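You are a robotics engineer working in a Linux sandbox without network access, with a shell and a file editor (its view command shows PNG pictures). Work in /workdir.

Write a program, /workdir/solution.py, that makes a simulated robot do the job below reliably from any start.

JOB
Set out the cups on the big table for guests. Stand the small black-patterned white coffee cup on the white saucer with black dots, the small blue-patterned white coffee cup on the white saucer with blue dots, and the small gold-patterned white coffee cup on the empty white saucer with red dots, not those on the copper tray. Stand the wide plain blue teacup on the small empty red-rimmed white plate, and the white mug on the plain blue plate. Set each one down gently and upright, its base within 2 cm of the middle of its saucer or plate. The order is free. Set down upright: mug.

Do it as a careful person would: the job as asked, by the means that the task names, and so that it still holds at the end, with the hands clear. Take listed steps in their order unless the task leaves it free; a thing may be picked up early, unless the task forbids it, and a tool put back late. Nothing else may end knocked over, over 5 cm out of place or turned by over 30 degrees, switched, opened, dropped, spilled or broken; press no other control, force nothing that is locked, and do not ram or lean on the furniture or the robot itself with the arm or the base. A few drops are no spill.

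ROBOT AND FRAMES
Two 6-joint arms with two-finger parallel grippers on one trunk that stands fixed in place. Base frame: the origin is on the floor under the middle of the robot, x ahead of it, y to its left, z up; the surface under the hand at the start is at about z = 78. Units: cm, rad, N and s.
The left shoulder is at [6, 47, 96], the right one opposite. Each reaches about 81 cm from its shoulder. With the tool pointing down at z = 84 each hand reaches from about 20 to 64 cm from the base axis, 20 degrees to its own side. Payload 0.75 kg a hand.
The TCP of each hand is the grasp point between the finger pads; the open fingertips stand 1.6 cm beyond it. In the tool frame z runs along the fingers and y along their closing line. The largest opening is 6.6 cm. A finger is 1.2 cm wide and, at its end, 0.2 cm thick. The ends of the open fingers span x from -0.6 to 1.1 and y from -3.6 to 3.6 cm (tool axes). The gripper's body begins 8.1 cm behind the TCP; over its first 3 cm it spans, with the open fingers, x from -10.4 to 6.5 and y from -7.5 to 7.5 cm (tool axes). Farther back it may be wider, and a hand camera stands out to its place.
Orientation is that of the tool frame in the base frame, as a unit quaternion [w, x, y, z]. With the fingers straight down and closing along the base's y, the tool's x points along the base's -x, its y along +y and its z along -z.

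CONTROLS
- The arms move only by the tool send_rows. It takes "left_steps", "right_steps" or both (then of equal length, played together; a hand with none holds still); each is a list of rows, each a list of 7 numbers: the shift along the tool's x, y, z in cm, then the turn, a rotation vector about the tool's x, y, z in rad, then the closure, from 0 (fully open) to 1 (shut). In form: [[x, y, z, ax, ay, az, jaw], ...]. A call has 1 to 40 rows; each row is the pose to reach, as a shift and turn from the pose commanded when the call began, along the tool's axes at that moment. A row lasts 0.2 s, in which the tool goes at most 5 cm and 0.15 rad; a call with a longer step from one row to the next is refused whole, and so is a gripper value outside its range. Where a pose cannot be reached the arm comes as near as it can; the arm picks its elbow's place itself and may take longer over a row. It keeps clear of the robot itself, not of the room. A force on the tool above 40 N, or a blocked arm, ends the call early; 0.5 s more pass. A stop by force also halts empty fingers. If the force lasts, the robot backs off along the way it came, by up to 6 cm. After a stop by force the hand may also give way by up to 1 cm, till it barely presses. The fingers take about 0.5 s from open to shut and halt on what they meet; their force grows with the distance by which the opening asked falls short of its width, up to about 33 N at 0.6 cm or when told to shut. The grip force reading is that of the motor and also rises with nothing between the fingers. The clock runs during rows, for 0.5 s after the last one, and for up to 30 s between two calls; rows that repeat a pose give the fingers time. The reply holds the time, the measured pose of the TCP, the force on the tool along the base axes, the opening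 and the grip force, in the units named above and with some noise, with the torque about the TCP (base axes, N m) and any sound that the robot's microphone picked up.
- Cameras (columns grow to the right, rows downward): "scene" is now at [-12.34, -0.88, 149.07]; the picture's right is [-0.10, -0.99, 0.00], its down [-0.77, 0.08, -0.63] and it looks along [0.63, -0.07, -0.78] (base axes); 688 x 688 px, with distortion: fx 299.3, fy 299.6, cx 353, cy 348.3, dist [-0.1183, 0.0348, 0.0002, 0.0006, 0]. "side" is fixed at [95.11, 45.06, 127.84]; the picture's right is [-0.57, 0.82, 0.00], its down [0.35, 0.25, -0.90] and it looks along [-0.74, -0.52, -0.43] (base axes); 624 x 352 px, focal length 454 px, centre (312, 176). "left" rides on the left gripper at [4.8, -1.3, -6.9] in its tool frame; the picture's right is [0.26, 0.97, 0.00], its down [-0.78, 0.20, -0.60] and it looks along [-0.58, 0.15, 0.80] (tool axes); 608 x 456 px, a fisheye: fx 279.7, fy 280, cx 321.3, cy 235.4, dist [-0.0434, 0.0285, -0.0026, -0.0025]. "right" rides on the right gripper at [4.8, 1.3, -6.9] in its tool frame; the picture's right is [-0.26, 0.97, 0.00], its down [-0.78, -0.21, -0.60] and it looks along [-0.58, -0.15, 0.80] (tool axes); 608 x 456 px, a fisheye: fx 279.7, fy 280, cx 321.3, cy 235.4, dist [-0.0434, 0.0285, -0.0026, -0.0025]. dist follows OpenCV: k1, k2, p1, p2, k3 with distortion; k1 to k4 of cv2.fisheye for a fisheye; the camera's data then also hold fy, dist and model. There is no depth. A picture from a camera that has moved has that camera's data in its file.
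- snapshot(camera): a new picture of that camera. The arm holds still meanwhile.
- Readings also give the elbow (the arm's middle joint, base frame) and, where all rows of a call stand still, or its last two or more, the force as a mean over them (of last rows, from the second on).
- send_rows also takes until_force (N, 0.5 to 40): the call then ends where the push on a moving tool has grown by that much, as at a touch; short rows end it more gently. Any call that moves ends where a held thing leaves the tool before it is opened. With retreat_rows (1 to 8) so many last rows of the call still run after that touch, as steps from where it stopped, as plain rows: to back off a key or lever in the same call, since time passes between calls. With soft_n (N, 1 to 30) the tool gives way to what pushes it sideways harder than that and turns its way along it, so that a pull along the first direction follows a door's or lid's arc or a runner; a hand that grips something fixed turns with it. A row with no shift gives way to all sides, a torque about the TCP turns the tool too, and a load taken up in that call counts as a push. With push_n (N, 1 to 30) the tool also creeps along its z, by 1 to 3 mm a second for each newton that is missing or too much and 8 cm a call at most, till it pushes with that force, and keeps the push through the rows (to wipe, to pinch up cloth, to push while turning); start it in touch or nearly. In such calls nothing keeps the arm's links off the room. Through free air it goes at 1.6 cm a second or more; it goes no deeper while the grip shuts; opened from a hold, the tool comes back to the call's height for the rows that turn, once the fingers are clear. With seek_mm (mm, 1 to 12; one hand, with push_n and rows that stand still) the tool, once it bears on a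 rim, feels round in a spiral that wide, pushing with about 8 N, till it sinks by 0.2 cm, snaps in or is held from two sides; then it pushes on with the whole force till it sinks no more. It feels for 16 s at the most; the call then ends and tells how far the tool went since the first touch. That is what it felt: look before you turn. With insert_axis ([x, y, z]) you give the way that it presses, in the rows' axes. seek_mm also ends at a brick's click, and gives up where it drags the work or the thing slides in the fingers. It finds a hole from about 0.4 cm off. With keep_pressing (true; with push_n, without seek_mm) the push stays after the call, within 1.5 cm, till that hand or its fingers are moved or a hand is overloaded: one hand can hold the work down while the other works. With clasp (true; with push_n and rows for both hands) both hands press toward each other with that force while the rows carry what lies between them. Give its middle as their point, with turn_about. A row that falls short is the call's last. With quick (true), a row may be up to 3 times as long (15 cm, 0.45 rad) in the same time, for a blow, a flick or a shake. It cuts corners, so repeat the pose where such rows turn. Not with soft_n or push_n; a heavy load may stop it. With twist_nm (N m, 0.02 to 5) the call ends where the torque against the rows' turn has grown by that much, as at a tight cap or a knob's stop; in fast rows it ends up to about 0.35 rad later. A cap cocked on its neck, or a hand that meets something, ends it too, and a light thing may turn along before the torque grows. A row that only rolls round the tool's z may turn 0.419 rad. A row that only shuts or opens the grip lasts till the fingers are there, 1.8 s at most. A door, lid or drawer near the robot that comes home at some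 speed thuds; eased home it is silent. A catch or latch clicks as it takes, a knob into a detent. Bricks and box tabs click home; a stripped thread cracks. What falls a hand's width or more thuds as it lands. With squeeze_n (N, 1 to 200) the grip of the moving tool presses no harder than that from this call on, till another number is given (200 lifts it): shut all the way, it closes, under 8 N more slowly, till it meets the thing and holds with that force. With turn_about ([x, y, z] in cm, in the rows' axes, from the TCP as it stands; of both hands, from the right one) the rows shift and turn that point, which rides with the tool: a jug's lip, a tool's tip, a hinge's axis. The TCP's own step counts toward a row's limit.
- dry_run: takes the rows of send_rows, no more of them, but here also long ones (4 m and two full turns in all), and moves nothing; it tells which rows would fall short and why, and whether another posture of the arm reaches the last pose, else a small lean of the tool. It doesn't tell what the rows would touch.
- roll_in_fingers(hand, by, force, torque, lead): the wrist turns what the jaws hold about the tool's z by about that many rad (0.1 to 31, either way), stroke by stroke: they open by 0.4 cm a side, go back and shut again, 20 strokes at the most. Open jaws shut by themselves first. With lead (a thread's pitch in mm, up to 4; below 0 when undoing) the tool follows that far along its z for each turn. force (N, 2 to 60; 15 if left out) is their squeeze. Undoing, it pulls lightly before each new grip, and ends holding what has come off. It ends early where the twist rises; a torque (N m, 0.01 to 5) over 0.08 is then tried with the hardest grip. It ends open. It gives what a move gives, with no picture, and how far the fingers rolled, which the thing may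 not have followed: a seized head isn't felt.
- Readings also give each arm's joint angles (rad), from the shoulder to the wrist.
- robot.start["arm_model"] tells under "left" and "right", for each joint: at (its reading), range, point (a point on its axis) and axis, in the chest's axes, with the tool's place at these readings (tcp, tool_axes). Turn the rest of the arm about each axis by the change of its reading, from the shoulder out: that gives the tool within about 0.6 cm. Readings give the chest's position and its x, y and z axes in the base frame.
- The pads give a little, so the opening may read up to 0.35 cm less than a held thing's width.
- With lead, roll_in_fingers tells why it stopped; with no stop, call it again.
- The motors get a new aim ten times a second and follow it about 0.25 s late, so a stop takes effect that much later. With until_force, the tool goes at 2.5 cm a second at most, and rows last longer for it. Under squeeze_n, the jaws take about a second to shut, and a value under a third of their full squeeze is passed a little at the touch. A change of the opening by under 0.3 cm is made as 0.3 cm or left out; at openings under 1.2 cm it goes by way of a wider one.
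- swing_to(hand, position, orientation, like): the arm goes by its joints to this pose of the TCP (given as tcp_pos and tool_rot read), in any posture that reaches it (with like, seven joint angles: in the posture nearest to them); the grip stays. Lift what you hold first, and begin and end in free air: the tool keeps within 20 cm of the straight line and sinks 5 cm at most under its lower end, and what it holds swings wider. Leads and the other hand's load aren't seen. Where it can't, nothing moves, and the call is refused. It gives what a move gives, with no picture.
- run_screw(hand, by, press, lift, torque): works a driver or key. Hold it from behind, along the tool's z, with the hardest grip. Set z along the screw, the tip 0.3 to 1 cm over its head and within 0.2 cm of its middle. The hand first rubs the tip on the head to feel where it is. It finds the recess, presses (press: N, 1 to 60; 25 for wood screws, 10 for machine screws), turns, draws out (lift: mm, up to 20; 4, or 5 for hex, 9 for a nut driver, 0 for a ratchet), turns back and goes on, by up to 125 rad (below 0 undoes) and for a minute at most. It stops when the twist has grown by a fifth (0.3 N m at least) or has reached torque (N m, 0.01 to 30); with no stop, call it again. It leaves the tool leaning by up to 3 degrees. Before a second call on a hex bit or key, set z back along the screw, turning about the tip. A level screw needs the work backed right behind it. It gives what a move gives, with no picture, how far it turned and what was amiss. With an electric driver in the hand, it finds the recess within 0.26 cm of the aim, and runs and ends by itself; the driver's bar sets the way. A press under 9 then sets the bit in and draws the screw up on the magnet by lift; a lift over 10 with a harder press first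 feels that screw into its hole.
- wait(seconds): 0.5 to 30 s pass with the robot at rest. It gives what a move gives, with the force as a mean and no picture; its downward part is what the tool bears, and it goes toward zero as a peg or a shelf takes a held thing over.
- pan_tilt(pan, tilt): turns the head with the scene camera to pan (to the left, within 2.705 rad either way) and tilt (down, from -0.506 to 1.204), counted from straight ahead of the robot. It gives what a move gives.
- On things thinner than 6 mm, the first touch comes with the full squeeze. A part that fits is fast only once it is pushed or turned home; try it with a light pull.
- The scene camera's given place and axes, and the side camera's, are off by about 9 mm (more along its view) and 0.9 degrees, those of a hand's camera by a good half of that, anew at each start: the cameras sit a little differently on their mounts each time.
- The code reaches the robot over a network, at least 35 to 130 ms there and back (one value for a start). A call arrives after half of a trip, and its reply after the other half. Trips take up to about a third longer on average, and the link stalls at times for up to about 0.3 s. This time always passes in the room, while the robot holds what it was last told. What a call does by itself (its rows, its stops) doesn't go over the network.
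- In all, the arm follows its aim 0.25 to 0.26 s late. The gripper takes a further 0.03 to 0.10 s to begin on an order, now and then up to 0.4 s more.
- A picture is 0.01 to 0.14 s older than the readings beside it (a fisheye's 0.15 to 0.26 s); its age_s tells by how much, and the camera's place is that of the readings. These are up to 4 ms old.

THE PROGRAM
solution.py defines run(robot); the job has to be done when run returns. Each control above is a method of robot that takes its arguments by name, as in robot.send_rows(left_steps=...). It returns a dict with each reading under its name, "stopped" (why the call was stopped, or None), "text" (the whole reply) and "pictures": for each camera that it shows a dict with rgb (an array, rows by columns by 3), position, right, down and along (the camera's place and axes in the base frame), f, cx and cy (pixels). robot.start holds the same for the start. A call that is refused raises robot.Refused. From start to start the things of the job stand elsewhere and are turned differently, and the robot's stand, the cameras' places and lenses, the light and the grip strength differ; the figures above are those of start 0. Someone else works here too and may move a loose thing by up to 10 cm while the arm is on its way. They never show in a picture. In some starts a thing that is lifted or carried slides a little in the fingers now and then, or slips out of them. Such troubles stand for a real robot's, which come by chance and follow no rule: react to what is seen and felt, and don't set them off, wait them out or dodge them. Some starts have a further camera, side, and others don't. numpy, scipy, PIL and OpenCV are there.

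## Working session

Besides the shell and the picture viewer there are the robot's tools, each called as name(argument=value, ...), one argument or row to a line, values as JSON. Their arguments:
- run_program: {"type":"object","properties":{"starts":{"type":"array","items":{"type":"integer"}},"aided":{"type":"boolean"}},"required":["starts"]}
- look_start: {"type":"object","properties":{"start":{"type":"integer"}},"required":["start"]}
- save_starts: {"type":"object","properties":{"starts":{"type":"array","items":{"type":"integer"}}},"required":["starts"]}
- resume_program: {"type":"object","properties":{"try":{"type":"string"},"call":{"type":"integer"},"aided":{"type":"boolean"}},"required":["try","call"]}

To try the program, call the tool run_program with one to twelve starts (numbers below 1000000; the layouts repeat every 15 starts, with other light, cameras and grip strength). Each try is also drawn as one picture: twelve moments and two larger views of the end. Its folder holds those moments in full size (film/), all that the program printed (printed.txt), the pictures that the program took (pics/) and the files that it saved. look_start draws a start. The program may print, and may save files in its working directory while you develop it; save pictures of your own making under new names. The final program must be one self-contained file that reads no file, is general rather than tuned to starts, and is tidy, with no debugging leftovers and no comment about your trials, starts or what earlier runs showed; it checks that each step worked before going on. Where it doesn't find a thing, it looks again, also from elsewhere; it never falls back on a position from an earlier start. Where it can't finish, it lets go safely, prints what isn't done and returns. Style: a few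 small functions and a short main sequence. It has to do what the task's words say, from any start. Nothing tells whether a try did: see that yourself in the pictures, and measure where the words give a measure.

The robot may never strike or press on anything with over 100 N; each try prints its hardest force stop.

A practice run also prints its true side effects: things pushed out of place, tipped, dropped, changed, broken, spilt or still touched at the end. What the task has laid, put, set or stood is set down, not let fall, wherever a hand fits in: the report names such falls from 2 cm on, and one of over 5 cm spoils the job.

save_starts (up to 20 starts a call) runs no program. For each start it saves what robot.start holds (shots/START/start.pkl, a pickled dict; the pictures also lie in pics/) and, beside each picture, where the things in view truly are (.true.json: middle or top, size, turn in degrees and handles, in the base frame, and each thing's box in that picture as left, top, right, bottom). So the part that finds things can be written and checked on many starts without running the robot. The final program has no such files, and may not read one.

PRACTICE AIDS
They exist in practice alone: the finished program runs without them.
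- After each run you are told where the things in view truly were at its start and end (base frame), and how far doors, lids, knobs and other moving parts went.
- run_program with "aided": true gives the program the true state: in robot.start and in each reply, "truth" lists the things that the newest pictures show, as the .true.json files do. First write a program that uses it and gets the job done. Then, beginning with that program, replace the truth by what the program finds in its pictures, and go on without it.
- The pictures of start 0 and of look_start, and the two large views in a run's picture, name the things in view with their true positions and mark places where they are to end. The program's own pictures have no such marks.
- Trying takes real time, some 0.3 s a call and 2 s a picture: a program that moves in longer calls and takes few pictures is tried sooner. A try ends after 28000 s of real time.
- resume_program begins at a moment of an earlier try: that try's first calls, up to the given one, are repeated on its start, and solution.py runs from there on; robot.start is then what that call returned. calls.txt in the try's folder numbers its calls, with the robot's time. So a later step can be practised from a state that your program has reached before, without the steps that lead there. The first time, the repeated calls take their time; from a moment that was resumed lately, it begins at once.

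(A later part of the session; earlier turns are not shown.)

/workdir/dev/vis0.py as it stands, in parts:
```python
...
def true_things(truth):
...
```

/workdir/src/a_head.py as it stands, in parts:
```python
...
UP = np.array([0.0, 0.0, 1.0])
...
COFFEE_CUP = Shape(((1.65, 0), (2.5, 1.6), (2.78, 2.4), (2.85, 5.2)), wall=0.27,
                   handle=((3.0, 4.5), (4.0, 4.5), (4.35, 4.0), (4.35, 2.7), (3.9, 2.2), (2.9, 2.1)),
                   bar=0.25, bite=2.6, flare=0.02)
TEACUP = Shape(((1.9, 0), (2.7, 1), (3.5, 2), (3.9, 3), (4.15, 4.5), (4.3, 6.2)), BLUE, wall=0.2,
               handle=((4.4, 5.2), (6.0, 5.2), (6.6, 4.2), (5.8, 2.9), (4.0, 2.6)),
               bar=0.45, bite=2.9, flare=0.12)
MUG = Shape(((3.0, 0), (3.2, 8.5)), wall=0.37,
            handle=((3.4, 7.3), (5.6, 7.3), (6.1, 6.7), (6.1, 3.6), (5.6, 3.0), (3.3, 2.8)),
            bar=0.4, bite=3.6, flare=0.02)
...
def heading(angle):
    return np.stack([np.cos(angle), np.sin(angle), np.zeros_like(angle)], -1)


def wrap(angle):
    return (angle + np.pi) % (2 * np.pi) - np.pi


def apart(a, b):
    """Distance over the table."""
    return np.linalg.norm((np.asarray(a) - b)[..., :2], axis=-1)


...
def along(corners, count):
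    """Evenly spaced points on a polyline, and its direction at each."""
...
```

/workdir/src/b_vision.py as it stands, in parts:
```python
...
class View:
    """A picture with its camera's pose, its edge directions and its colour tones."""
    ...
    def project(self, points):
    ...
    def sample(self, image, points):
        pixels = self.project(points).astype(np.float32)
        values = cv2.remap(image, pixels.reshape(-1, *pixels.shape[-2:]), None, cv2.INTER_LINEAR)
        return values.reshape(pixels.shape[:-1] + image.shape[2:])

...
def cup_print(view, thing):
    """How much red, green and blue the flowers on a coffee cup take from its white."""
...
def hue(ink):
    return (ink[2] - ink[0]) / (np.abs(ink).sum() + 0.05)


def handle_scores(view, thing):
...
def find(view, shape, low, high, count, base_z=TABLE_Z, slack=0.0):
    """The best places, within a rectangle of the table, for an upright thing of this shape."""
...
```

```bash
cd /workdir && cat dev/kin.py dev/mot.py dev/vis0.py dev/t_survey.py dev/cam.py; cat solution.py
```

```text
import numpy as np
from scipy.spatial.transform import Rotation as Rot
J=[0,1,3,4,5,6]
class Kin:
    def __init__(s,m,chest=(0,0,96)):
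        s.at=np.array(m['at'])[J]; s.pt=np.array(m['point'])[J]+chest; s.ax=np.array(m['axis'])[J]; s.ax/=np.linalg.norm(s.ax,axis=1)[:,None]
        s.tcp=np.array(m['tcp'])+chest; s.R=np.array(m['tool_axes']).T
    def fk(s,q):
        R=np.eye(3); t=np.zeros(3); A=[];P=[]
        for a,p,d in zip(s.ax,s.pt,q-s.at):
            A.append(R@a);P.append(R@p+t)
            r=Rot.from_rotvec(a*d).as_matrix(); t=t+R@(p-r@p); R=R@r
        tcp=R@s.tcp+t; A=np.array(A)
        return tcp,R@s.R,np.vstack([np.cross(A,tcp-np.array(P)).T,A.T])
    def ik(s,p,R,q):
        for _ in range(30):
            p0,R0,Jm=s.fk(q); e=np.r_[p-p0,Rot.from_matrix(R@R0.T).as_rotvec()]
            q=q+np.linalg.solve(Jm,e)
            if np.abs(e).max()<1e-6: break
        return q
import numpy as np, pickle, time
from scipy.spatial.transform import Rotation as Rot
def quat_mat(q): return Rot.from_quat([q[1],q[2],q[3],q[0]]).as_matrix()
DOWN=np.array([[-1.,0,0],[0,1,0],[0,0,-1]])
def rz(a): return Rot.from_rotvec([0,0,a]).as_matrix()
class Bot:
    def __init__(s,robot):
        s.r=robot; s.last=robot.start; s.jaw={'left':0,'right':0}; s.log=[]
    def pose(s,h): return np.array(s.last[h+'_tcp_pos']),quat_mat(s.last[h+'_tool_rot'])
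    def go(s,h,p,R=None,jaw=None,step=3.0,hold=1,**kw):
        p0,R0=s.pose(h)
        if R is None: R=R0
        if jaw is not None: s.jaw[h]=jaw
        d=R0.T@(np.array(p)-p0); w=Rot.from_matrix(R0.T@R).as_rotvec()
        n=int(max(1,np.ceil(np.linalg.norm(d)/step),np.ceil(np.linalg.norm(w)/0.13)))
        rows=[[*(d*k/n),*(w*k/n),s.jaw[h]] for k in range(1,n+1)]
        rows+=[rows[-1]]*hold
        rows=[[float(v) for v in r] for r in rows]
        s.last=s.r.send_rows(**{h+'_steps':rows},**kw)
        p1,R1=s.pose(h)
        print(h,'aim',np.round(p,2),'err',np.round(p1-p,2),'rot err',np.round(np.degrees(Rot.from_matrix(R1@R.T).as_rotvec()),1),'F',s.last[h+'_ft_force'],'gap',s.last[h+'_finger_gap'],s.last[h+'_finger_force'],s.last['stopped'],list(s.last['pictures']),'t',s.last['clock'])
        return s.last
    def snap(s,c,tag=''):
        r=s.r.snapshot(camera=c)
        s.log.append(dict(tag=tag,cam=c,pic=r['pictures'][c],rd={k:v for k,v in s.last.items() if k not in('pictures','text')},truth=r.get('truth')))
        return r
    def save(s): pickle.dump(s.log,open('log.pkl','wb'))
def ry(a): return Rot.from_rotvec([0,a,0]).as_matrix()
def rx(a): return Rot.from_rotvec([a,0,0]).as_matrix()
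def tr(truth,name):
    for t in truth:
        if t['name'].startswith(name) and (('saucer' in t['name'])==('saucer' in name)):
            c=np.array(t['centre'],float)
            if 'cup' in t['name'] or t['name']=='mug':
                a=np.radians(t['yaw']); c[:2]-=(t['size'][0]-t['size'][1])/2*np.array([np.cos(a),np.sin(a)])
            return c,t
    return None,None
import numpy as np, cv2
from scipy.spatial.transform import Rotation as Rot
from cam import project
PROF={'coffee':[(1.7,0),(2.2,1.2),(2.8,2.4),(2.85,5.2)],
 'teacup':[(1.9,0),(2.7,1),(3.45,2),(3.9,3),(4.2,4.5),(4.3,6.2)],
 'mug':[(3.15,0),(3.2,8.5)],'saucer':[(5.0,1.6)],'meze':[(7.5,2.1)],'blueplate':[(8.3,2.1)]}
WALL={'coffee':0.3,'teacup':0.3,'mug':0.35}
def kind_of(n):
    return 'saucer' if 'saucer' in n else 'coffee' if 'coffee' in n else 'meze' if 'meze' in n else 'blueplate' if 'dessert' in n else n if n in('mug','teacup') else None
def true_things(truth):
    out={}
    for t in truth:
        k=kind_of(t['name'])
        if not k or t['name']=='saucer': continue
        c=np.array(t['centre'],float)
        if k in WALL:
            a=np.radians(t['yaw']); c[:2]-=(t['size'][0]-t['size'][1])/2*np.array([np.cos(a),np.sin(a)])
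        c[2]-=t['size'][2]/2
        out[t['name']]=(k,c,t['yaw'],t['tilt'])
    return out
def field(rgb,sig=0.7):
    im=cv2.GaussianBlur(rgb.astype(np.float32),(0,0),sig)
    level=cv2.GaussianBlur(im.mean(2),(0,0),6)+15
    ch=np.dstack([im.mean(2),1.5*(im[...,0]-im[...,2]),1.5*(im[...,0]-im[...,1])])
    gx=cv2.Sobel(ch,cv2.CV_32F,1,0)/8; gy=cv2.Sobel(ch,cv2.CV_32F,0,1)/8
    xx,yy,xy=(gx*gx).sum(2),(gy*gy).sum(2),(gx*gy).sum(2)
    m=np.sqrt(xx+yy)+1e-6
    return np.dstack([yy-xx,-2*xy])/(m*(m+0.1*level))[...,None]
def sample(img,uv):
    s=uv.shape[:-1]; uv=uv.reshape(-1,s[-1],2).astype(np.float32)
    return cv2.remap(img,uv,None,cv2.INTER_LINEAR).reshape(*s,-1)
def outline(prof,wall,eye,n=64):
    a=np.linspace(0,2*np.pi,n,endpoint=False); u=np.stack([np.cos(a),np.sin(a),0*a],1); t=np.stack([-u[:,1],u[:,0],0*a],1)
    rings=[u*r+[0,0,z] for r,z in prof]
    if len(prof)==1: return rings[0],t
    P=np.vstack(rings); d=P-eye; ax=d.mean(0); ax/=np.linalg.norm(ax)
    B=np.linalg.svd(ax[None])[2][1:]
    q=(d@B.T)/(d@ax)[:,None]
    i=cv2.convexHull(q.astype(np.float32),returnPoints=False)[:,0]; i=np.r_[i,i[0]]
    s=np.r_[0,np.cumsum(np.linalg.norm(np.diff(q[i],axis=0),axis=1))]
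    at=(np.arange(n)+.5)/n*s[-1]; k=np.searchsorted(s,at)-1
    T=P[i[k+1]]-P[i[k]]; S=P[i[k]]+T*((at-s[k])/(s[k+1]-s[k]))[:,None]; T/=np.linalg.norm(T,axis=1)[:,None]
    r,z=prof[-1]
    return np.vstack([S,u*(r-wall)+[0,0,z]]),np.vstack([T,t])
def edge_score(F,pic,P,T,R=None,c=None):
    uv=project(pic,P,R,c); d=project(pic,P+0.05*T,R,c)-uv; f=sample(F,uv)
    return (f[...,0]*(d[...,0]**2-d[...,1]**2)+f[...,1]*2*d[...,0]*d[...,1])/((d*d).sum(-1)+1e-12)
import sys,pickle,json,time; sys.path.insert(0,'dev')
exec(open('src/a_head.py').read()+open('src/b_vision.py').read())
from vis0 import true_things
np.set_printoptions(precision=2,suppress=True,linewidth=200)
KS={'coffee':COFFEE_CUP,'teacup':TEACUP,'mug':MUG,'saucer':SAUCER,'meze':WHITE_PLATE,'blueplate':BLUE_PLATE}
rows=[]
for i in range(int(sys.argv[1]),60,2):
    s=pickle.load(open(f'shots/{i}/start.pkl','rb')); v=View(s['pictures']['scene']); t0=time.time()
    TT=true_things(json.load(open(f'shots/{i}/pics/000_scene.true.json'))['things'])
    for k,sh in KS.items():
        for t in find(v,sh,(17,-58),(60,58),8):
            n=[(n,c,y) for n,(kk,c,y,_) in TT.items() if kk==k and apart(c,t.base)<(4.5 if sh.wall==0 else 3.8)]
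            ink=saucer_print(v,t) if k=='saucer' else cup_print(v,t) if k=='coffee' else np.zeros(3)
            he=hs=0
            if n and sh.wall:
                a,sc=handle_scores(v,t); he=np.degrees(wrap(a[sc.argmax()]-np.radians(n[0][2]))); hs=sc.max()
            rows.append(dict(i=i,k=k,name=n[0][0] if n else None,err=t.base-n[0][1] if n else None,base=t.base,score=t.score,glaze=glaze_match(v,t),ink=ink,hue=hue(ink),he=he,hs=hs))
print(time.time()-t0)
pickle.dump(rows,open(f'/tmp/rows{sys.argv[1]}.pkl','wb'))
import numpy as np, cv2
def cam_R(p): return np.array([p['right'],p['down'],p['along']],float)
def project(p,P,R=None,c=None):
    R=cam_R(p) if R is None else R; c=np.array(p['position']) if c is None else c
    X=(np.asarray(P,float)-c)@R.T
    d=p.get('dist'); 
    if p.get('model')=='fisheye':
        r=np.hypot(X[...,0],X[...,1])+1e-9; t=np.arctan2(r,X[...,2]); t2=t*t
        s=t*(1+t2*(d[0]+t2*(d[1]+t2*(d[2]+t2*d[3]))))/r
        x,y=X[...,0]*s,X[...,1]*s
    else:
        x,y=X[...,0]/X[...,2],X[...,1]/X[...,2]
        if d is not None:
            r2=x*x+y*y; k=1+r2*(d[0]+r2*(d[1]+r2*d[4]))
            x,y=x*k+2*d[2]*x*y+d[3]*(r2+2*x*x), y*k+d[2]*(r2+2*y*y)+2*d[3]*x*y
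    return np.stack([x*p['f']+p['cx'],y*p.get('fy',p['f'])+p['cy']],-1)
def true_circles(truth):
    out={}
    for t in truth:
        n=t['name']
        if not any(k in n for k in('coffee','tea saucer','teacup','mug','meze','dessert')): continue
        c=np.array(t['centre'][:2]); 
        r=t['size'][1]/2 if ('cup' in n or n=='mug') else (t['size'][0]+t['size'][1])/4
        out[n]=(c,r,t['foot_top_z'][1],t['yaw'],t['size'])
    return out
def circ(c,r,z,n=60):
    a=np.linspace(0,2*np.pi,n); return np.stack([c[0]+r*np.cos(a),c[1]+r*np.sin(a),z+0*a],-1)
import numpy as np, pickle, time
from scipy.spatial.transform import Rotation as Rot
def quat_mat(q): return Rot.from_quat([q[1],q[2],q[3],q[0]]).as_matrix()
DOWN=np.array([[-1.,0,0],[0,1,0],[0,0,-1]])
def rz(a): return Rot.from_rotvec([0,0,a]).as_matrix()
class Bot:
    def __init__(s,robot):
        s.r=robot; s.last=robot.start; s.jaw={'left':0,'right':0}; s.log=[]
    def pose(s,h): return np.array(s.last[h+'_tcp_pos']),quat_mat(s.last[h+'_tool_rot'])
    def go(s,h,p,R=None,jaw=None,step=3.0,hold=1,**kw):
        p0,R0=s.pose(h)
        if R is None: R=R0
        if jaw is not None: s.jaw[h]=jaw
        d=R0.T@(np.array(p)-p0); w=Rot.from_matrix(R0.T@R).as_rotvec()
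        n=int(max(1,np.ceil(np.linalg.norm(d)/step),np.ceil(np.linalg.norm(w)/0.13)))
        rows=[[*(d*k/n),*(w*k/n),s.jaw[h]] for k in range(1,n+1)]
        rows+=[rows[-1]]*hold
        rows=[[float(v) for v in r] for r in rows]
        s.last=s.r.send_rows(**{h+'_steps':rows},**kw)
        p1,R1=s.pose(h)
        print(h,'aim',np.round(p,2),'err',np.round(p1-p,2),'rot err',np.round(np.degrees(Rot.from_matrix(R1@R.T).as_rotvec()),1),'F',s.last[h+'_ft_force'],'gap',s.last[h+'_finger_gap'],s.last[h+'_finger_force'],s.last['stopped'],list(s.last['pictures']),'t',s.last['clock'])
        return s.last
    def snap(s,c,tag=''):
        r=s.r.snapshot(camera=c)
        s.log.append(dict(tag=tag,cam=c,pic=r['pictures'][c],rd={k:v for k,v in s.last.items() if k not in('pictures','text')},truth=r.get('truth')))
        return r
    def save(s): pickle.dump(s.log,open('log.pkl','wb'))
def ry(a): return Rot.from_rotvec([0,a,0]).as_matrix()
def rx(a): return Rot.from_rotvec([a,0,0]).as_matrix()
def tr(truth,name):
    for t in truth:
        if t['name'].startswith(name) and (('saucer' in t['name'])==('saucer' in name)):
            c=np.array(t['centre'],float)
            if 'cup' in t['name'] or t['name']=='mug':
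                a=np.radians(t['yaw']); c[:2]-=(t['size'][0]-t['size'][1])/2*np.array([np.cos(a),np.sin(a)])
            return c,t
    return None,None
def run(robot):
    b=Bot(robot)
    rng=np.random.default_rng(1)
    out=[]
    cmd={h:[b.pose(h)[0],DOWN.copy()] for h in('left','right')}
    def mv(h,p,R,step=2.5,hold=1):
        p0,R0=cmd[h]
        d=R0.T@(np.array(p)-p0); w=Rot.from_matrix(R0.T@R).as_rotvec()
        n=int(max(1,np.ceil(np.linalg.norm(d)/step),np.ceil(np.linalg.norm(w)/0.13)))
        rows=[[float(v) for v in (*(d*k/n),*(w*k/n),0)] for k in range(1,n+1)]
        r=robot.send_rows(**{h+'_steps':rows+[rows[-1]]*hold})
        cmd[h]=[np.array(p,float),R]
        out.append(dict(h=h,p=np.array(p,float),R=R,hold=hold,rd={k:v for k,v in r.items() if k not in('pictures','text','truth')}))
        if r['stopped']: print(r['stopped'])
        b.last=r
    mv('left',[25,35,100],DOWN); mv('right',[25,-35,100],DOWN)
    for h,s in(('left',1),('right',-1)):
        for k in range(8):
            p=np.array([rng.uniform(24,42),s*rng.uniform(5,32),rng.uniform(92,96)]); R=rz(-s*rng.uniform(-0.3,1.6))@DOWN@ry(-rng.uniform(0,0.2))
            mv(h,p,R); b.snap(h,'rand')
            mv(h,p+[0,0,4],R); mv(h,p+[0,0,4],R,hold=5); mv(h,p,R); b.snap(h,'rand');mv(h,p+[3,0,0],R); mv(h,p+[3,3,0],R)
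        mv(h,[25,35*s,100],DOWN)
    pickle.dump(dict(out=out,model=robot.start['arm_model']),open('ident.pkl','wb'))
    b.snap('scene')
    b.save()
```

View /workdir/start0/pics/000_scene.png

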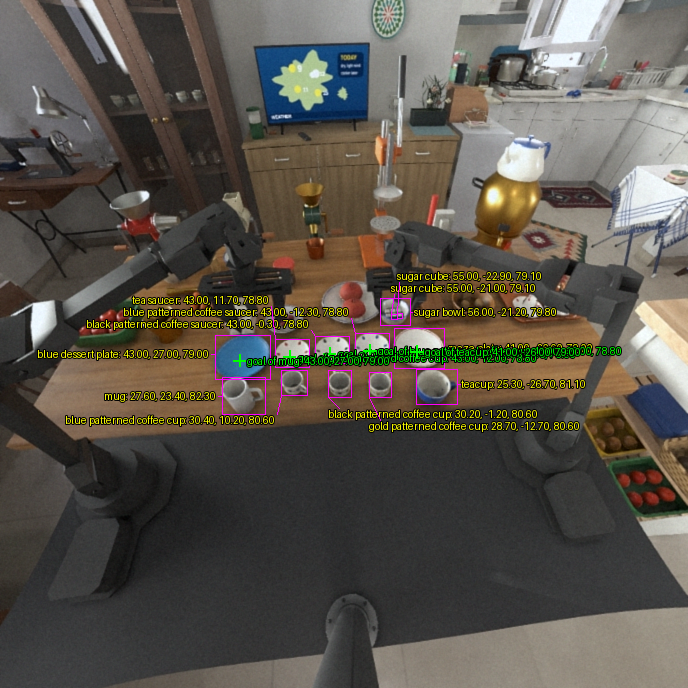

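```bash
cd /workdir && ls runs/004_start0 runs/004_start0/pics runs/005_start3/pics | head -80; python3 -c "
import pickle
s=pickle.load(open('shots/0/start.pkl','rb'))
print(s.keys())
print(s['arm_model'])
print({k:v for k,v in s['pictures']['left'].items() if k!='rgb'})
"; cat shots/0/pics/000_scene.true.json | python3 -c "
import json,sys
for t in json.load(sys.stdin)['things']: print({k:v for k,v in t.items() if k!='box'})"
```

```text
runs/004_start0:
calls.txt
film
film.png
log.pkl
pics
printed.txt
solution.py

runs/004_start0/pics:
000_left.json
000_left.png
000_right.json
000_right.png
000_scene.json
000_scene.png
000_side.json
000_side.png
007_right.json
007_right.png
010_right.json
010_right.png
013_right.json
013_right.png
015_right.json
015_right.png
016_side.json
016_side.png
020_right.json
020_right.png
022_right.json
022_right.png
024_right.json
024_right.png
027_right.json
027_right.png
029_right.json
029_right.png
031_right.json
031_right.png
034_right.json
034_right.png
041_left.json
041_left.png
044_left.json
044_left.png
047_left.json
047_left.png
049_left.json
049_left.png
050_side.json
050_side.png
054_left.json
054_left.png
056_left.json
056_left.png
058_left.json
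058_left.png
061_left.json
061_left.png
063_left.json
063_left.png
065_left.json
065_left.png
067_left.json
067_left.png
075_right.json
075_right.png
079_right.json
079_right.png
081_right.json
081_right.png
083_right.json
083_right.png
084_side.json
084_side.png
088_right.json
088_right.png
090_right.json
090_right.png
dict_keys(['stopped', 'text', 'clock', 'left_tcp_pos', 'left_tool_rot', 'left_ft_force', 'left_torque', 'left_finger_gap', 'left_finger_force', 'left_joint angles', 'left_elbow', 'right_tcp_pos', 'right_tool_rot', 'right_ft_force', 'right_torque', 'right_finger_gap', 'right_finger_force', 'right_joint angles', 'right_elbow', 'chest position', 'chest axes', 'head pan, tilt', 'pictures', 'arm_model'])
{'left': {'at': [1.04214, 0.17261, 0.0, 1.22784, -0.00105, 1.75161, 1.04126], 'range': [[-3.05433, 3.05433], [-1.81514, 1.22173], [0.0, 0.0], [0.03491, 3.10669], [-3.05433, 3.05433], [-1.8326, 2.19911], [-3.05433, 3.05433]], 'point': [[6.0, 47.0, -4.8], [6.0, 47.0, 0.0], [6.0, 47.0, 0.0], [11.56, 37.49, 28.53], [21.5, 20.47, 31.92], [26.47, 11.96, 33.62], [26.43, 12.06, 23.14]], 'axis': [[0.0, 0.0, -1.0], [0.8634, 0.5044, 0.0], [0.0, 0.0, 0.0], [0.8634, 0.5044, 0.0], [-0.4972, 0.851, -0.1695], [0.8633, 0.5046, 0.0011], [0.0044, -0.0096, 0.9999]], 'slides': [False, False, False, False, False, False, False], 'tcp': [26.39, 12.15, 13.64], 'tool_axes': [[-1.0, -0.0002, 0.0036], [-0.0002, 1.0, 0.0096], [-0.0036, 0.0096, -0.9999]]}, 'right': {'at': [0.75136, 0.29915, 0.0, 1.39312, -0.00035, 1.46014, 0.75084], 'range': [[-3.05433, 3.05433], [-1.81514, 1.22173], [0.0, 0.0], [0.03491, 3.10669], [-3.05433, 3.05433], [-1.8326, 2.19911], [-3.05433, 3.05433]], 'point': [[6.0, -47.0, -4.81], [6.0, -47.0, 0.0], [6.0, -47.0, 0.0], [16.62, -37.08, 26.91], [31.13, -23.53, 24.49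], [38.38, -16.75, 23.27], [38.3, -16.83, 12.8]], 'axis': [[0.0, 0.0, 1.0], [-0.6827, 0.7307, 0.0], [0.0, 0.0, 0.0], [-0.6827, 0.7307, 0.0], [0.7253, 0.6776, -0.1213], [-0.6827, 0.7307, -0.0003], [-0.0078, -0.0077, -0.9999]], 'slides': [False, False, False, False, False, False, False], 'tcp': [38.23, -16.9, 3.3], 'tool_axes': [[-1.0, 0.0002, 0.007], [0.0002, 1.0, -0.0077], [-0.007, -0.0077, -0.9999]]}}
{'position': array([ 21.68,  10.86, 116.61]), 'right': array([-0.2548,  0.9669,  0.0107]), 'down': array([0.7779, 0.1984, 0.5962]), 'along': array([ 0.5743,  0.1603, -0.8028]), 'f': 279.7, 'cx': 321.3, 'cy': 235.4, 'fy': 280.0, 'dist': array([-0.0434,  0.0285, -0.0026, -0.0025]), 'model': 'fisheye', 'age_s': 0.226}
{'name': 'black patterned coffee cup', 'centre': [30.2, -1.2, 80.6], 'size': [7.4, 5.7, 5.2], 'yaw': 18.0, 'tilt': 0, 'foot_top_z': [78.0, 83.2]}
{'name': 'black patterned coffee saucer', 'centre': [43.0, -0.3, 78.8], 'size': [9.9, 10.1, 1.6], 'yaw': -90.0, 'tilt': 0, 'foot_top_z': [78.0, 79.6]}
{'name': 'blue patterned coffee cup', 'centre': [30.4, 10.2, 80.6], 'size': [7.4, 5.7, 5.2], 'yaw': -127.0, 'tilt': 0, 'foot_top_z': [78.0, 83.2]}
{'name': 'blue patterned coffee saucer', 'centre': [43.0, -12.3, 78.8], 'size': [9.9, 10.1, 1.6], 'yaw': -90.0, 'tilt': 0, 'foot_top_z': [78.0, 79.6]}
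{'name': 'gold patterned coffee cup', 'centre': [28.7, -12.7, 80.6], 'size': [7.4, 5.7, 5.2], 'yaw': -41.0, 'tilt': 0, 'foot_top_z': [78.0, 83.2]}
{'name': 'tea saucer', 'centre': [43.0, 11.7, 78.8], 'size': [9.9, 10.1, 1.6], 'yaw': -90.0, 'tilt': 0, 'foot_top_z': [78.0, 79.6]}
{'name': 'teacup', 'centre': [25.3, -26.7, 81.1], 'size': [11.2, 8.6, 6.2], 'yaw': -90.0, 'tilt': 0, 'foot_top_z': [78.0, 84.2], 'handles': [[25.3, -31.9, 82.0]]}
{'name': 'meze plate', 'centre': [41.0, -26.0, 79.0], 'size': [15.0, 15.0, 2.1], 'yaw': -90.0, 'tilt': 0, 'foot_top_z': [78.0, 80.1]}
{'name': 'mug', 'centre': [27.6, 23.4, 82.3], 'size': [9.6, 6.4, 8.5], 'yaw': -90.0, 'tilt': 0, 'foot_top_z': [78.0, 86.5]}
{'name': 'blue dessert plate', 'centre': [43.0, 27.0, 79.0], 'size': [16.6, 16.6, 2.1], 'yaw': -90.0, 'tilt': 0, 'foot_top_z': [78.0, 80.1]}
{'name': 'sugar cube', 'centre': [55.0, -19.1, 79.1], 'size': [1.5, 1.5, 1.1], 'yaw': -91.0, 'tilt': 0, 'foot_top_z': [78.6, 79.7]}
{'name': 'sugar cube', 'centre': [55.0, -21.0, 79.1], 'size': [1.5, 1.5, 1.1], 'yaw': -92.0, 'tilt': 0, 'foot_top_z': [78.6, 79.7]}
{'name': 'sugar cube', 'centre': [55.0, -22.9, 79.1], 'size': [1.5, 1.5, 1.1], 'yaw': -90.0, 'tilt': 0, 'foot_top_z': [78.6, 79.7]}
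{'name': 'sugar bowl', 'centre': [56.0, -21.2, 79.8], 'size': [9.7, 9.8, 3.6], 'yaw': -90.0, 'tilt': 0, 'foot_top_z': [78.0, 81.6]}
{'name': 'sugar cube', 'centre': [57.0, -19.1, 79.1], 'size': [1.5, 1.5, 1.1], 'yaw': -93.0, 'tilt': 0, 'foot_top_z': [78.6, 79.7]}
{'name': 'sugar cube', 'centre': [57.0, -21.0, 79.1], 'size': [1.5, 1.5, 1.1], 'yaw': -93.0, 'tilt': 0, 'foot_top_z': [78.6, 79.7]}
```

```bash
cd /workdir && python3 -c "
import pickle,cv2,numpy as np
L=pickle.load(open('runs/004_start0/log.pkl','rb'))
print([(i,l['tag'],l['cam']) for i,l in enumerate(L)])
ims=[l['pic']['rgb'] for l in L if l['cam'] in('left','right')]
idx=[0,1,2,3,4,7,11,12,14,15,16,22]
g=np.vstack([np.hstack([ims[i] for i in idx[k:k+3]]) for k in range(0,12,3)])
cv2.imwrite('pics/m1.png',g[...,::-1])
"; cat runs/004_start0/solution.py | sed -n 42,120p
```

```text
[(0, 'above', 'right'), (1, 'at', 'right'), (2, 'shut', 'right'), (3, 'lift', 'right'), (4, 'lift', 'side'), (5, 'over', 'right'), (6, 'down1.0', 'right'), (7, 'down0.5', 'right'), (8, 'down0.0', 'right'), (9, 'down-0.5', 'right'), (10, 'open', 'right'), (11, 'off', 'right'), (12, 'above', 'left'), (13, 'at', 'left'), (14, 'shut', 'left'), (15, 'lift', 'left'), (16, 'lift', 'side'), (17, 'over', 'left'), (18, 'down1.0', 'left'), (19, 'down0.5', 'left'), (20, 'down0.0', 'left'), (21, 'down-0.5', 'left'), (22, 'open', 'left'), (23, 'off', 'left'), (24, 'above', 'right'), (25, 'at', 'right'), (26, 'shut', 'right'), (27, 'lift', 'right'), (28, 'lift', 'side'), (29, 'over', 'right'), (30, 'down1.0', 'right'), (31, 'down0.5', 'right'), (32, 'down0.0', 'right'), (33, 'down-0.5', 'right'), (34, 'open', 'right'), (35, 'off', 'right'), (36, 'above', 'right'), (37, 'at', 'right'), (38, 'shut', 'right'), (39, 'lift', 'right'), (40, 'lift', 'side'),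 (41, 'over', 'right'), (42, 'down1.0', 'right'), (43, 'down0.5', 'right'), (44, 'down0.0', 'right'), (45, 'down-0.5', 'right'), (46, 'open', 'right'), (47, 'off', 'right')]
    T=b.r.start['truth']; c,_=tr(T,name); d,_=tr(T,dest)
    R=rz(yaw)@DOWN@ry(-lean); p=np.array([c[0],c[1],top-depth])+side*r*R[:,1]
    b.go(h,p*[1,1,0]+[0,0,96],R,jaw=jaw); b.go(h,p-4*R[:,2],R); b.go(h,p-4*R[:,2],R); say(b,h,name,'above')
    b.go(h,p,R,step=1.0); b.go(h,p,R); say(b,h,name,'at')
    b.go(h,b.pose(h)[0],None,jaw=1.0,hold=4); say(b,h,name,'shut')
    b.go(h,p+[0,0,4],R,step=1.0); say(b,h,name,'lift'); b.snap('side','lift')
    R2=rz(yaw2)@DOWN@ry(-lean); q=np.array([d[0],d[1],top-depth+0.5])+side*r*R2[:,1]
    if 'blue pat' in name or 'gold' in name:
        b.go(h,p+[0,0,8],R,step=1.0); b.go(h,q+[0,0,8],R2,step=2)
    b.go(h,q+[0,0,3],R2,step=2); b.go(h,q+[0,0,2],R2);say(b,h,name,'over')
    for dz in (1,0.5,0,-0.5):
        b.go(h,q+[0,0,dz],R2,step=0.5,hold=2); say(b,h,name,'down%.1f'%dz)
    b.go(h,b.pose(h)[0],None,jaw=jaw,hold=4); say(b,h,name,'open')
    b.go(h,q-5*R2[:,2],R2,step=1); say(b,h,name,'off')
    b.go(h,q*[1,1,0]+[0,0,98],R2)
    b.go(h,[25,35 if h=='left' else -35,100],DOWN)
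def run(robot):
    b=Bot(robot)
    r=b.go('left',[25,35,100],DOWN)
    r=b.go('right',[25,-35,100],DOWN)
    move(b,'right','teacup','meze',4.1,84.2,0,1,0,0)
    move(b,'left','mug','blue dessert',3.0,86.5,0,1,0,-1.57)
    move(b,'right','black pat','black patterned coffee saucer',2.7,83.2,0.9,1,0.35,0.9)
    move(b,'right','blue pat','blue patterned coffee saucer',0,83.2,1.17,1,0.35,0.75,depth=0.8,jaw=0)
    b.save()
```

View /workdir/pics/m1.png

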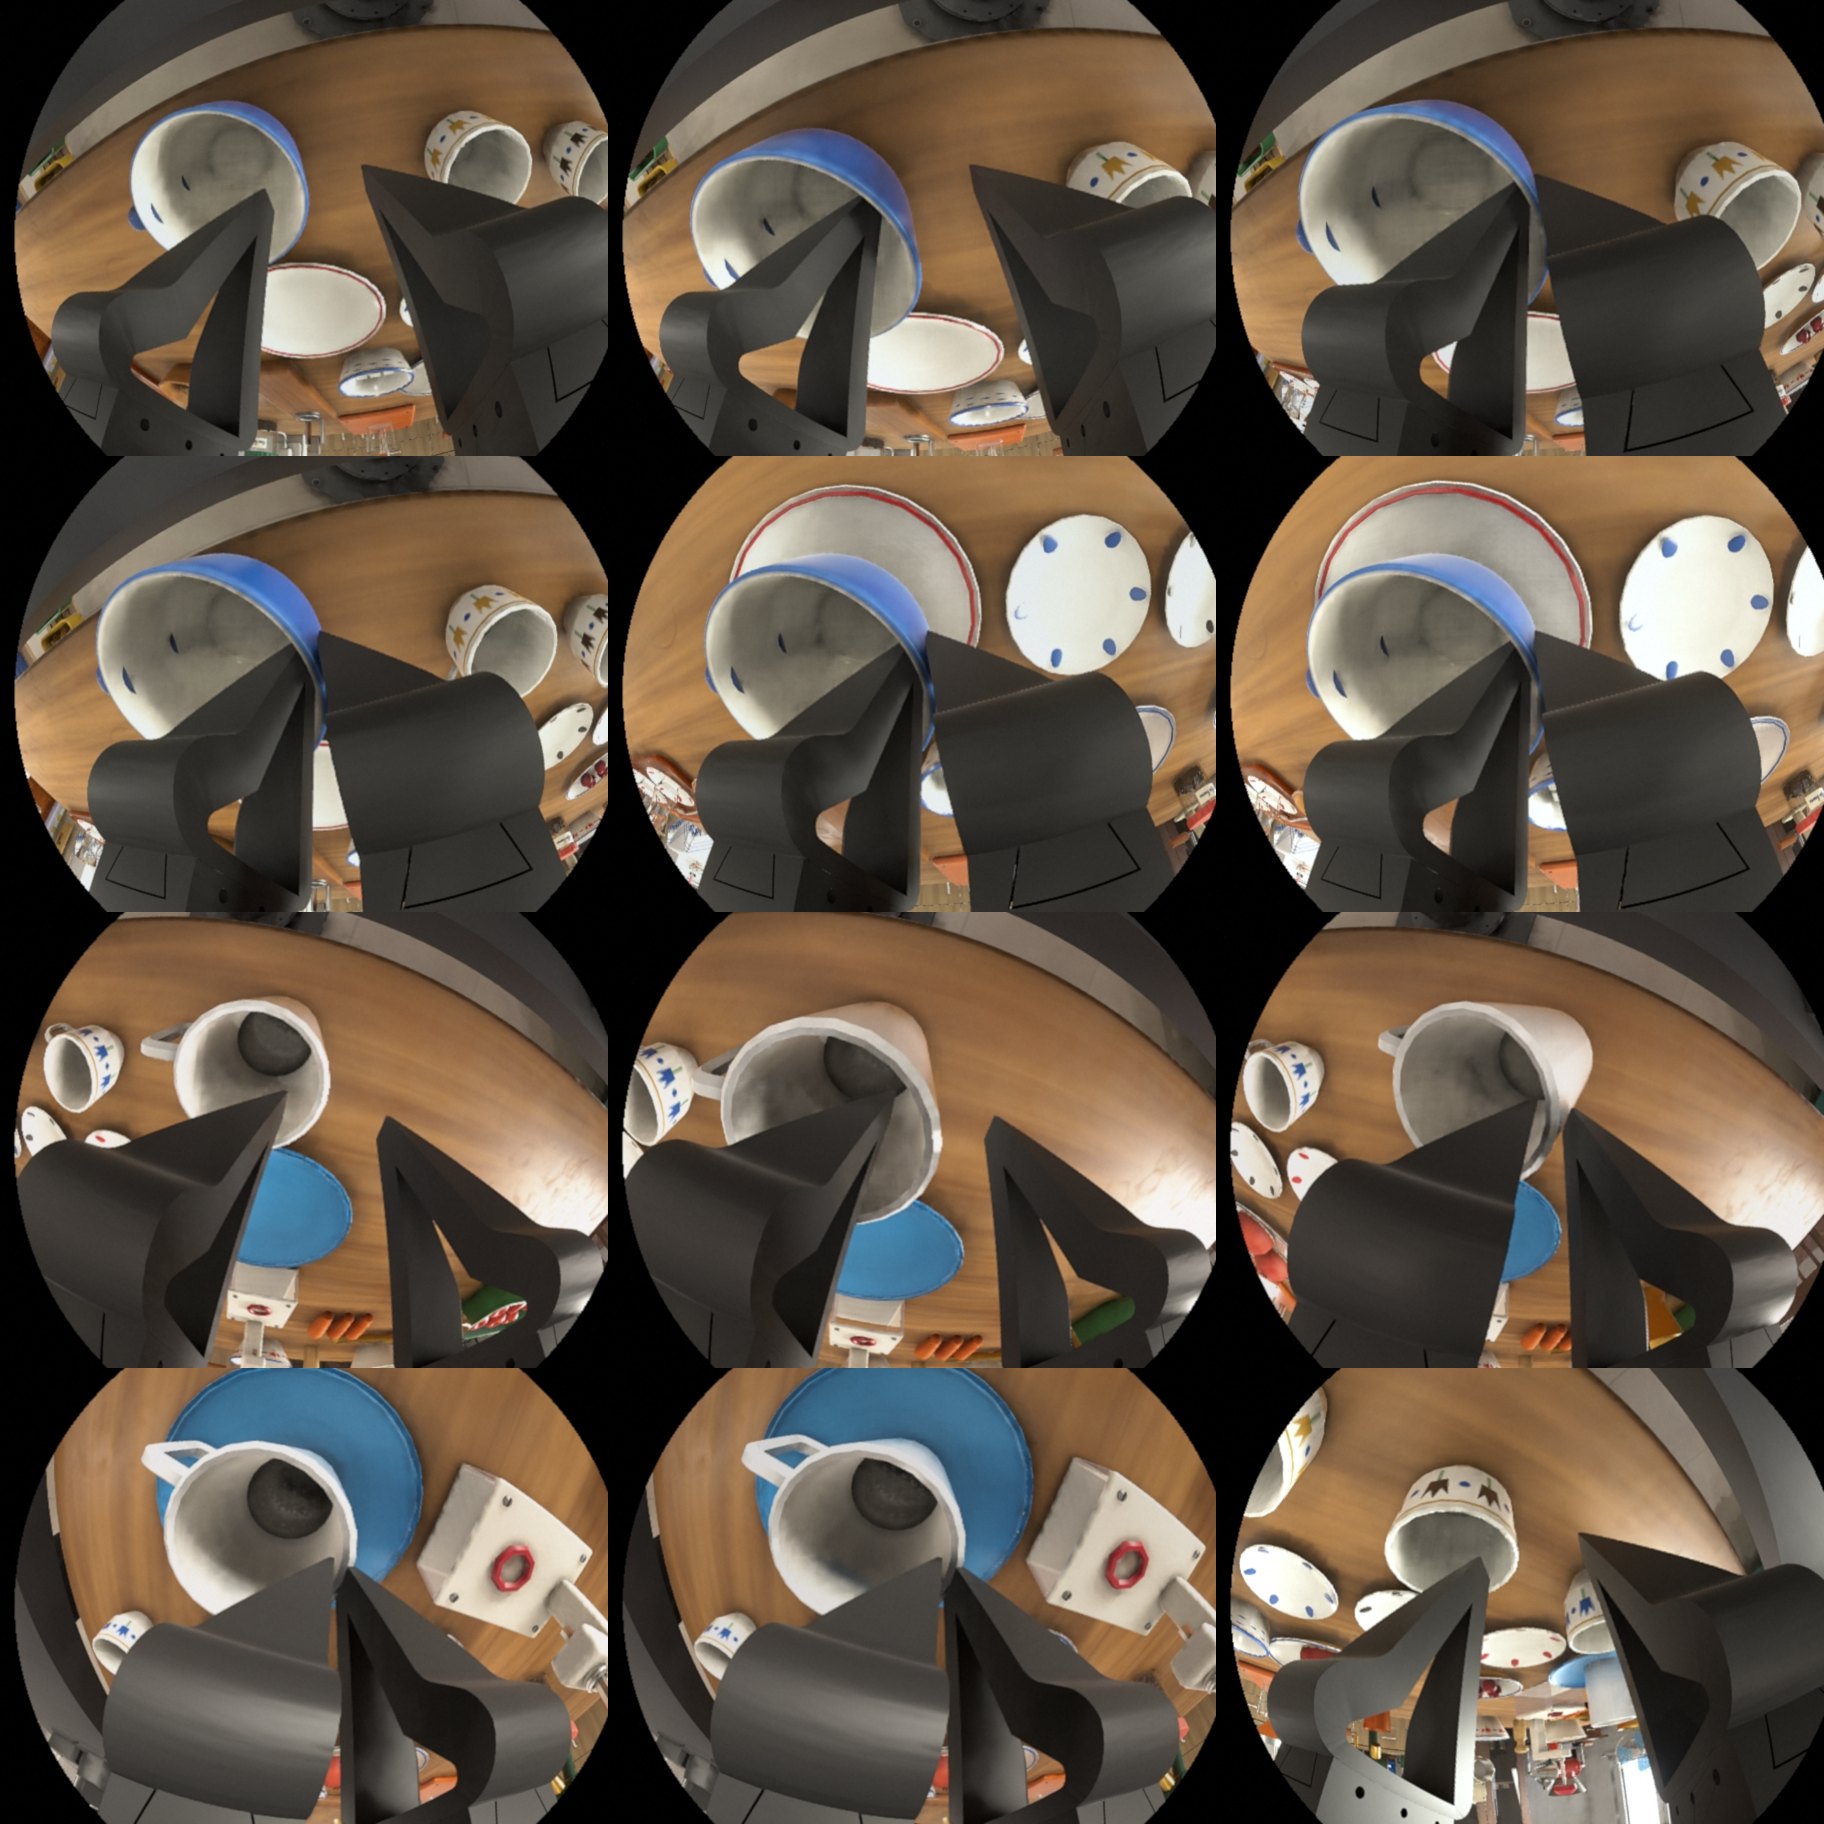

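```bash
cd /workdir && df -h . | tail -1 && cat > /tmp/h.py <<'E'
import sys,pickle,json; sys.path.insert(0,'dev')
exec(open('src/a_head.py').read()+open('src/b_vision.py').read())
from vis0 import true_things
tiles=[]
def crop(v,t,yaw,img):
    uv=v.project(t.base+UP*3+heading(np.array(yaw))*2); s=v.lens['f']/np.linalg.norm(t.base-v.position)*8
    M=np.array([[150/s,0,150-uv[0]*150/s],[0,150/s,150-uv[1]*150/s]])
    im=cv2.warpAffine(img,M,(300,300),flags=cv2.INTER_CUBIC)
    for r,z in t.shape.handle:
        p=v.project(t.base+heading(np.array(yaw))*r+UP*z); q=M@np.r_[p,1]; cv2.circle(im,(int(q[0]),int(q[1])),2,(255,0,0),-1)
    return im
for i in range(0,15):
    s=pickle.load(open(f'shots/{i}/start.pkl','rb'))
    for c in('scene','right'):
        v=View(s['pictures'][c]); TT=true_things(json.load(open(f'shots/{i}/pics/000_{c}.true.json'))['things'])
        if 'teacup' not in TT: continue
        t=find(v,TEACUP,TT['teacup'][1]-5,TT['teacup'][1]+5,2,slack=0.5)[0]
        if t.score>0.45: tiles.append(crop(v,t,np.radians(TT['teacup'][2]),s['pictures'][c]['rgb']))
print(len(tiles))
tiles=tiles[:20]
cv2.imwrite('pics/m2.png',np.vstack([np.hstack(tiles[k:k+5]) for k in range(0,len(tiles)//5*5,5)])[...,::-1])
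R=pickle.load(open('/tmp/rows0.pkl','rb'))+pickle.load(open('/tmp/rows1.pkl','rb'))
D={}
for r in R:
    if r['name'] and r['k'] in('coffee','saucer') and r['score']>0.45: D.setdefault(r['i'],{}).setdefault(r['name'],r)
for a,b in(('blue patterned coffee cup','black patterned coffee cup'),('black patterned coffee cup','gold patterned coffee cup'),('blue patterned coffee saucer','black patterned coffee saucer'),('black patterned coffee saucer','tea saucer')):
    d=np.array([x[b]['hue']-x[a]['hue'] for x in D.values()]); print(a,b,d.min(),d.mean(),d.std())
for n in('blue','black','gold'):
    k=np.array([x[n+' patterned coffee cup']['ink'] for x in D.values()]); print(n,k.mean(0),k.std(0))
E
python3 /tmp/h.py
```

```text
/dev/vda        252G  2.1G   80G   3% /
29
blue patterned coffee cup black patterned coffee cup 0.03300094 0.10434424 0.027301637
black patterned coffee cup gold patterned coffee cup 0.0052427948 0.093138844 0.03690574
blue patterned coffee saucer black patterned coffee saucer 0.12900613 0.17794013 0.0269242
black patterned coffee saucer tea saucer 0.14660394 0.18564449 0.022555934
blue [0.33921796 0.32876146 0.2856601 ] [0.06087826 0.05619901 0.04955843]
black [0.3236757  0.34592432 0.37981904] [0.06394406 0.06617263 0.07142405]
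gold [0.18385936 0.21899751 0.29031527] [0.04326449 0.04651938 0.05575863]
```

View /workdir/pics/m2.png

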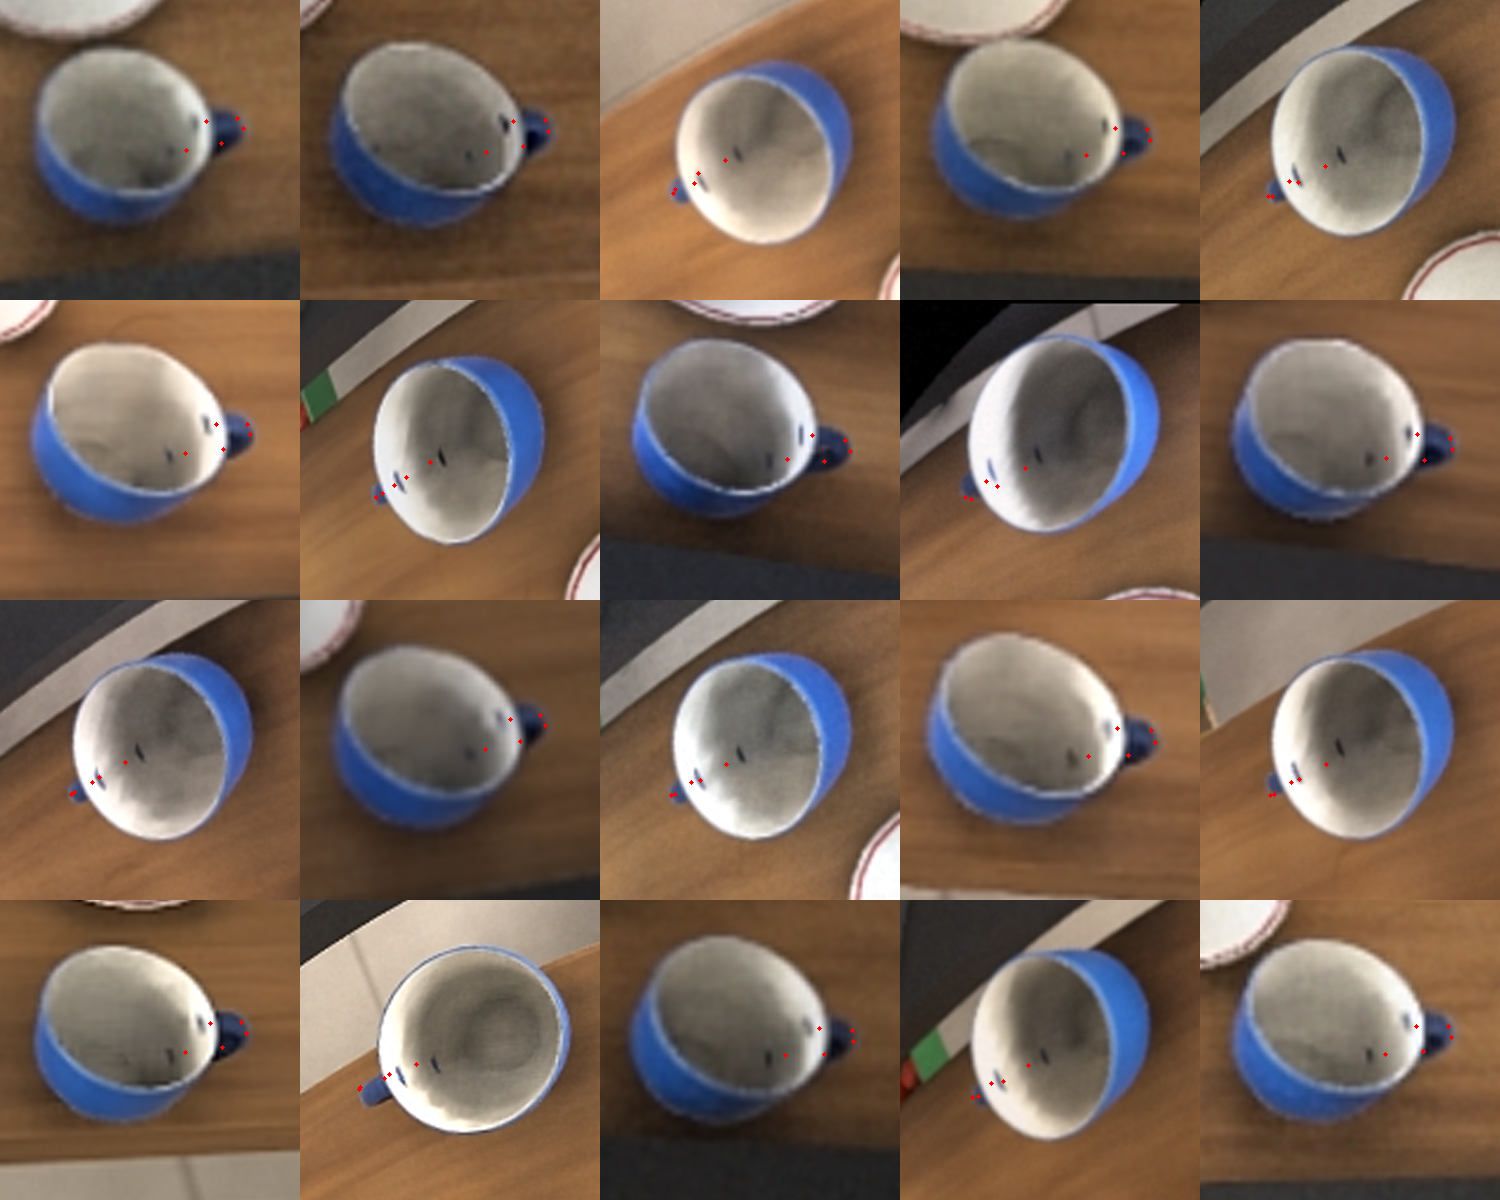

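```bash
cd /workdir && cat > /tmp/h2.py <<'E'
import sys,pickle,json; sys.path.insert(0,'dev')
exec(open('src/a_head.py').read()+open('src/b_vision.py').read())
from vis0 import true_things
np.set_printoptions(precision=2,suppress=True,linewidth=200)
KS={'coffee':COFFEE_CUP,'teacup':TEACUP,'mug':MUG}
def ridge(view,thing):
    angles=np.linspace(-np.pi,np.pi,120,endpoint=False)
    line,_=along(thing.shape.handle,20)
    pts=thing.base+heading(angles)[:,None]*line[:,:1]+UP*line[:,1:]
    tone=view.sample(view.tone,pts)
    r=np.minimum(np.roll(tone,6,0),np.roll(tone,-6,0))-tone
    return angles,(np.clip(r/abs(thing.shape.tone),-0.3,0.6)).mean(1)
rows=[]
for i in range(0,60):
    s=pickle.load(open(f'shots/{i}/start.pkl','rb'))
    for c in('scene','right','left'):
        v=View(s['pictures'][c]); TT=true_things(json.load(open(f'shots/{i}/pics/000_{c}.true.json'))['things'])
        for n,(k,p,yaw,_) in TT.items():
            if k not in KS: continue
            t=find(v,KS[k],p-4,p+4,2,slack=0.0 if c=='scene' else 0.8)[0]
            if t.score<0.5: continue
            a,e=handle_scores(v,t); a,r=ridge(v,t)
            err=lambda sc:abs(np.degrees(wrap(a[sc.argmax()]-np.radians(yaw))))
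            rows.append(dict(i=i,c=c,n=n,k=k,e=(e.max(),err(e)),r=(r.max(),err(r)),b=((e+r).max(),err(e+r)),yaw=yaw,ink=cup_print(v,t),d=np.linalg.norm(t.base-v.position),h=apart(t.base,v.position)))
pickle.dump(rows,open('/tmp/hrows.pkl','wb'))
for cam in(('scene',),('left','right')):
  for k in KS:
    R=[r for r in rows if r['k']==k and r['c'] in cam]
    for m in 'erb':
        x=np.array([r[m] for r in R]); ok=x[:,1]<20
        print(cam,k,m,len(R),'ok',ok.sum(),'ok score pct',np.percentile(x[ok,0],[0,10,50]) if ok.any() else '', 'bad',np.sort(x[~ok,0])[::-1][:6])
for n in('blue','black','gold'):
    R=[r for r in rows if r['n'].startswith(n+' pat') and r['c']!='scene']
    k=np.array([r['ink'] for r in R]); h=np.array([hue(x) for x in k]); print(n,len(R),k.mean(0),k.std(0),np.percentile(h,[0,5,50,95,100]))
E
python3 /tmp/h2.py
```

```text
('scene',) coffee e 180 ok 142 ok score pct [-0.09  0.09  0.27] bad [0.04 0.03 0.02 0.02 0.01 0.01]
('scene',) coffee r 180 ok 179 ok score pct [0.08 0.16 0.26] bad [0.09]
('scene',) coffee b 180 ok 179 ok score pct [-0.06  0.09  0.42] bad [-0.09]
('scene',) teacup e 60 ok 21 ok score pct [-0.12 -0.12 -0.09] bad [0.06 0.05 0.03 0.02 0.02 0.02]
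('scene',) teacup r 60 ok 60 ok score pct [0.18 0.23 0.29] bad []
('scene',) teacup b 60 ok 60 ok score pct [-0.13 -0.06  0.04] bad []
('scene',) mug e 60 ok 60 ok score pct [0.27 0.3  0.36] bad []
('scene',) mug r 60 ok 58 ok score pct [0.14 0.19 0.26] bad [0.11 0.1 ]
('scene',) mug b 60 ok 60 ok score pct [0.22 0.47 0.62] bad []
('left', 'right') coffee e 236 ok 208 ok score pct [-0.01  0.12  0.31] bad [0.06 0.04 0.03 0.02 0.02 0.01]
('left', 'right') coffee r 236 ok 225 ok score pct [0.13 0.28 0.49] bad [0.25 0.23 0.22 0.22 0.21 0.14]
('left', 'right') coffee b 236 ok 229 ok score pct [-0.03  0.26  0.74] bad [-0.03 -0.04 -0.04 -0.04 -0.05 -0.06]
('left', 'right') teacup e 57 ok 3 ok score pct [0.02 0.04 0.15] bad [0.1  0.08 0.07 0.06 0.05 0.05]
('left', 'right') teacup r 57 ok 57 ok score pct [0.06 0.14 0.23] bad []
('left', 'right') teacup b 57 ok 46 ok score pct [-0.1  -0.07  0.06] bad [ 0.01  0.    0.   -0.01 -0.02 -0.07]
('left', 'right') mug e 49 ok 49 ok score pct [0.16 0.19 0.32] bad []
('left', 'right') mug r 49 ok 49 ok score pct [0.17 0.32 0.45] bad []
('left', 'right') mug b 49 ok 49 ok score pct [0.46 0.57 0.75] bad []
blue 73 [0.25 0.25 0.23] [0.19 0.18 0.17] [-0.22 -0.18  0.07  0.14  0.21]
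black 90 [0.29 0.34 0.39] [0.08 0.08 0.09] [0.01 0.03 0.1  0.17 0.18]
gold 73 [0.18 0.22 0.29] [0.11 0.14 0.18] [-0.05 -0.01  0.14  0.25  0.41]
```

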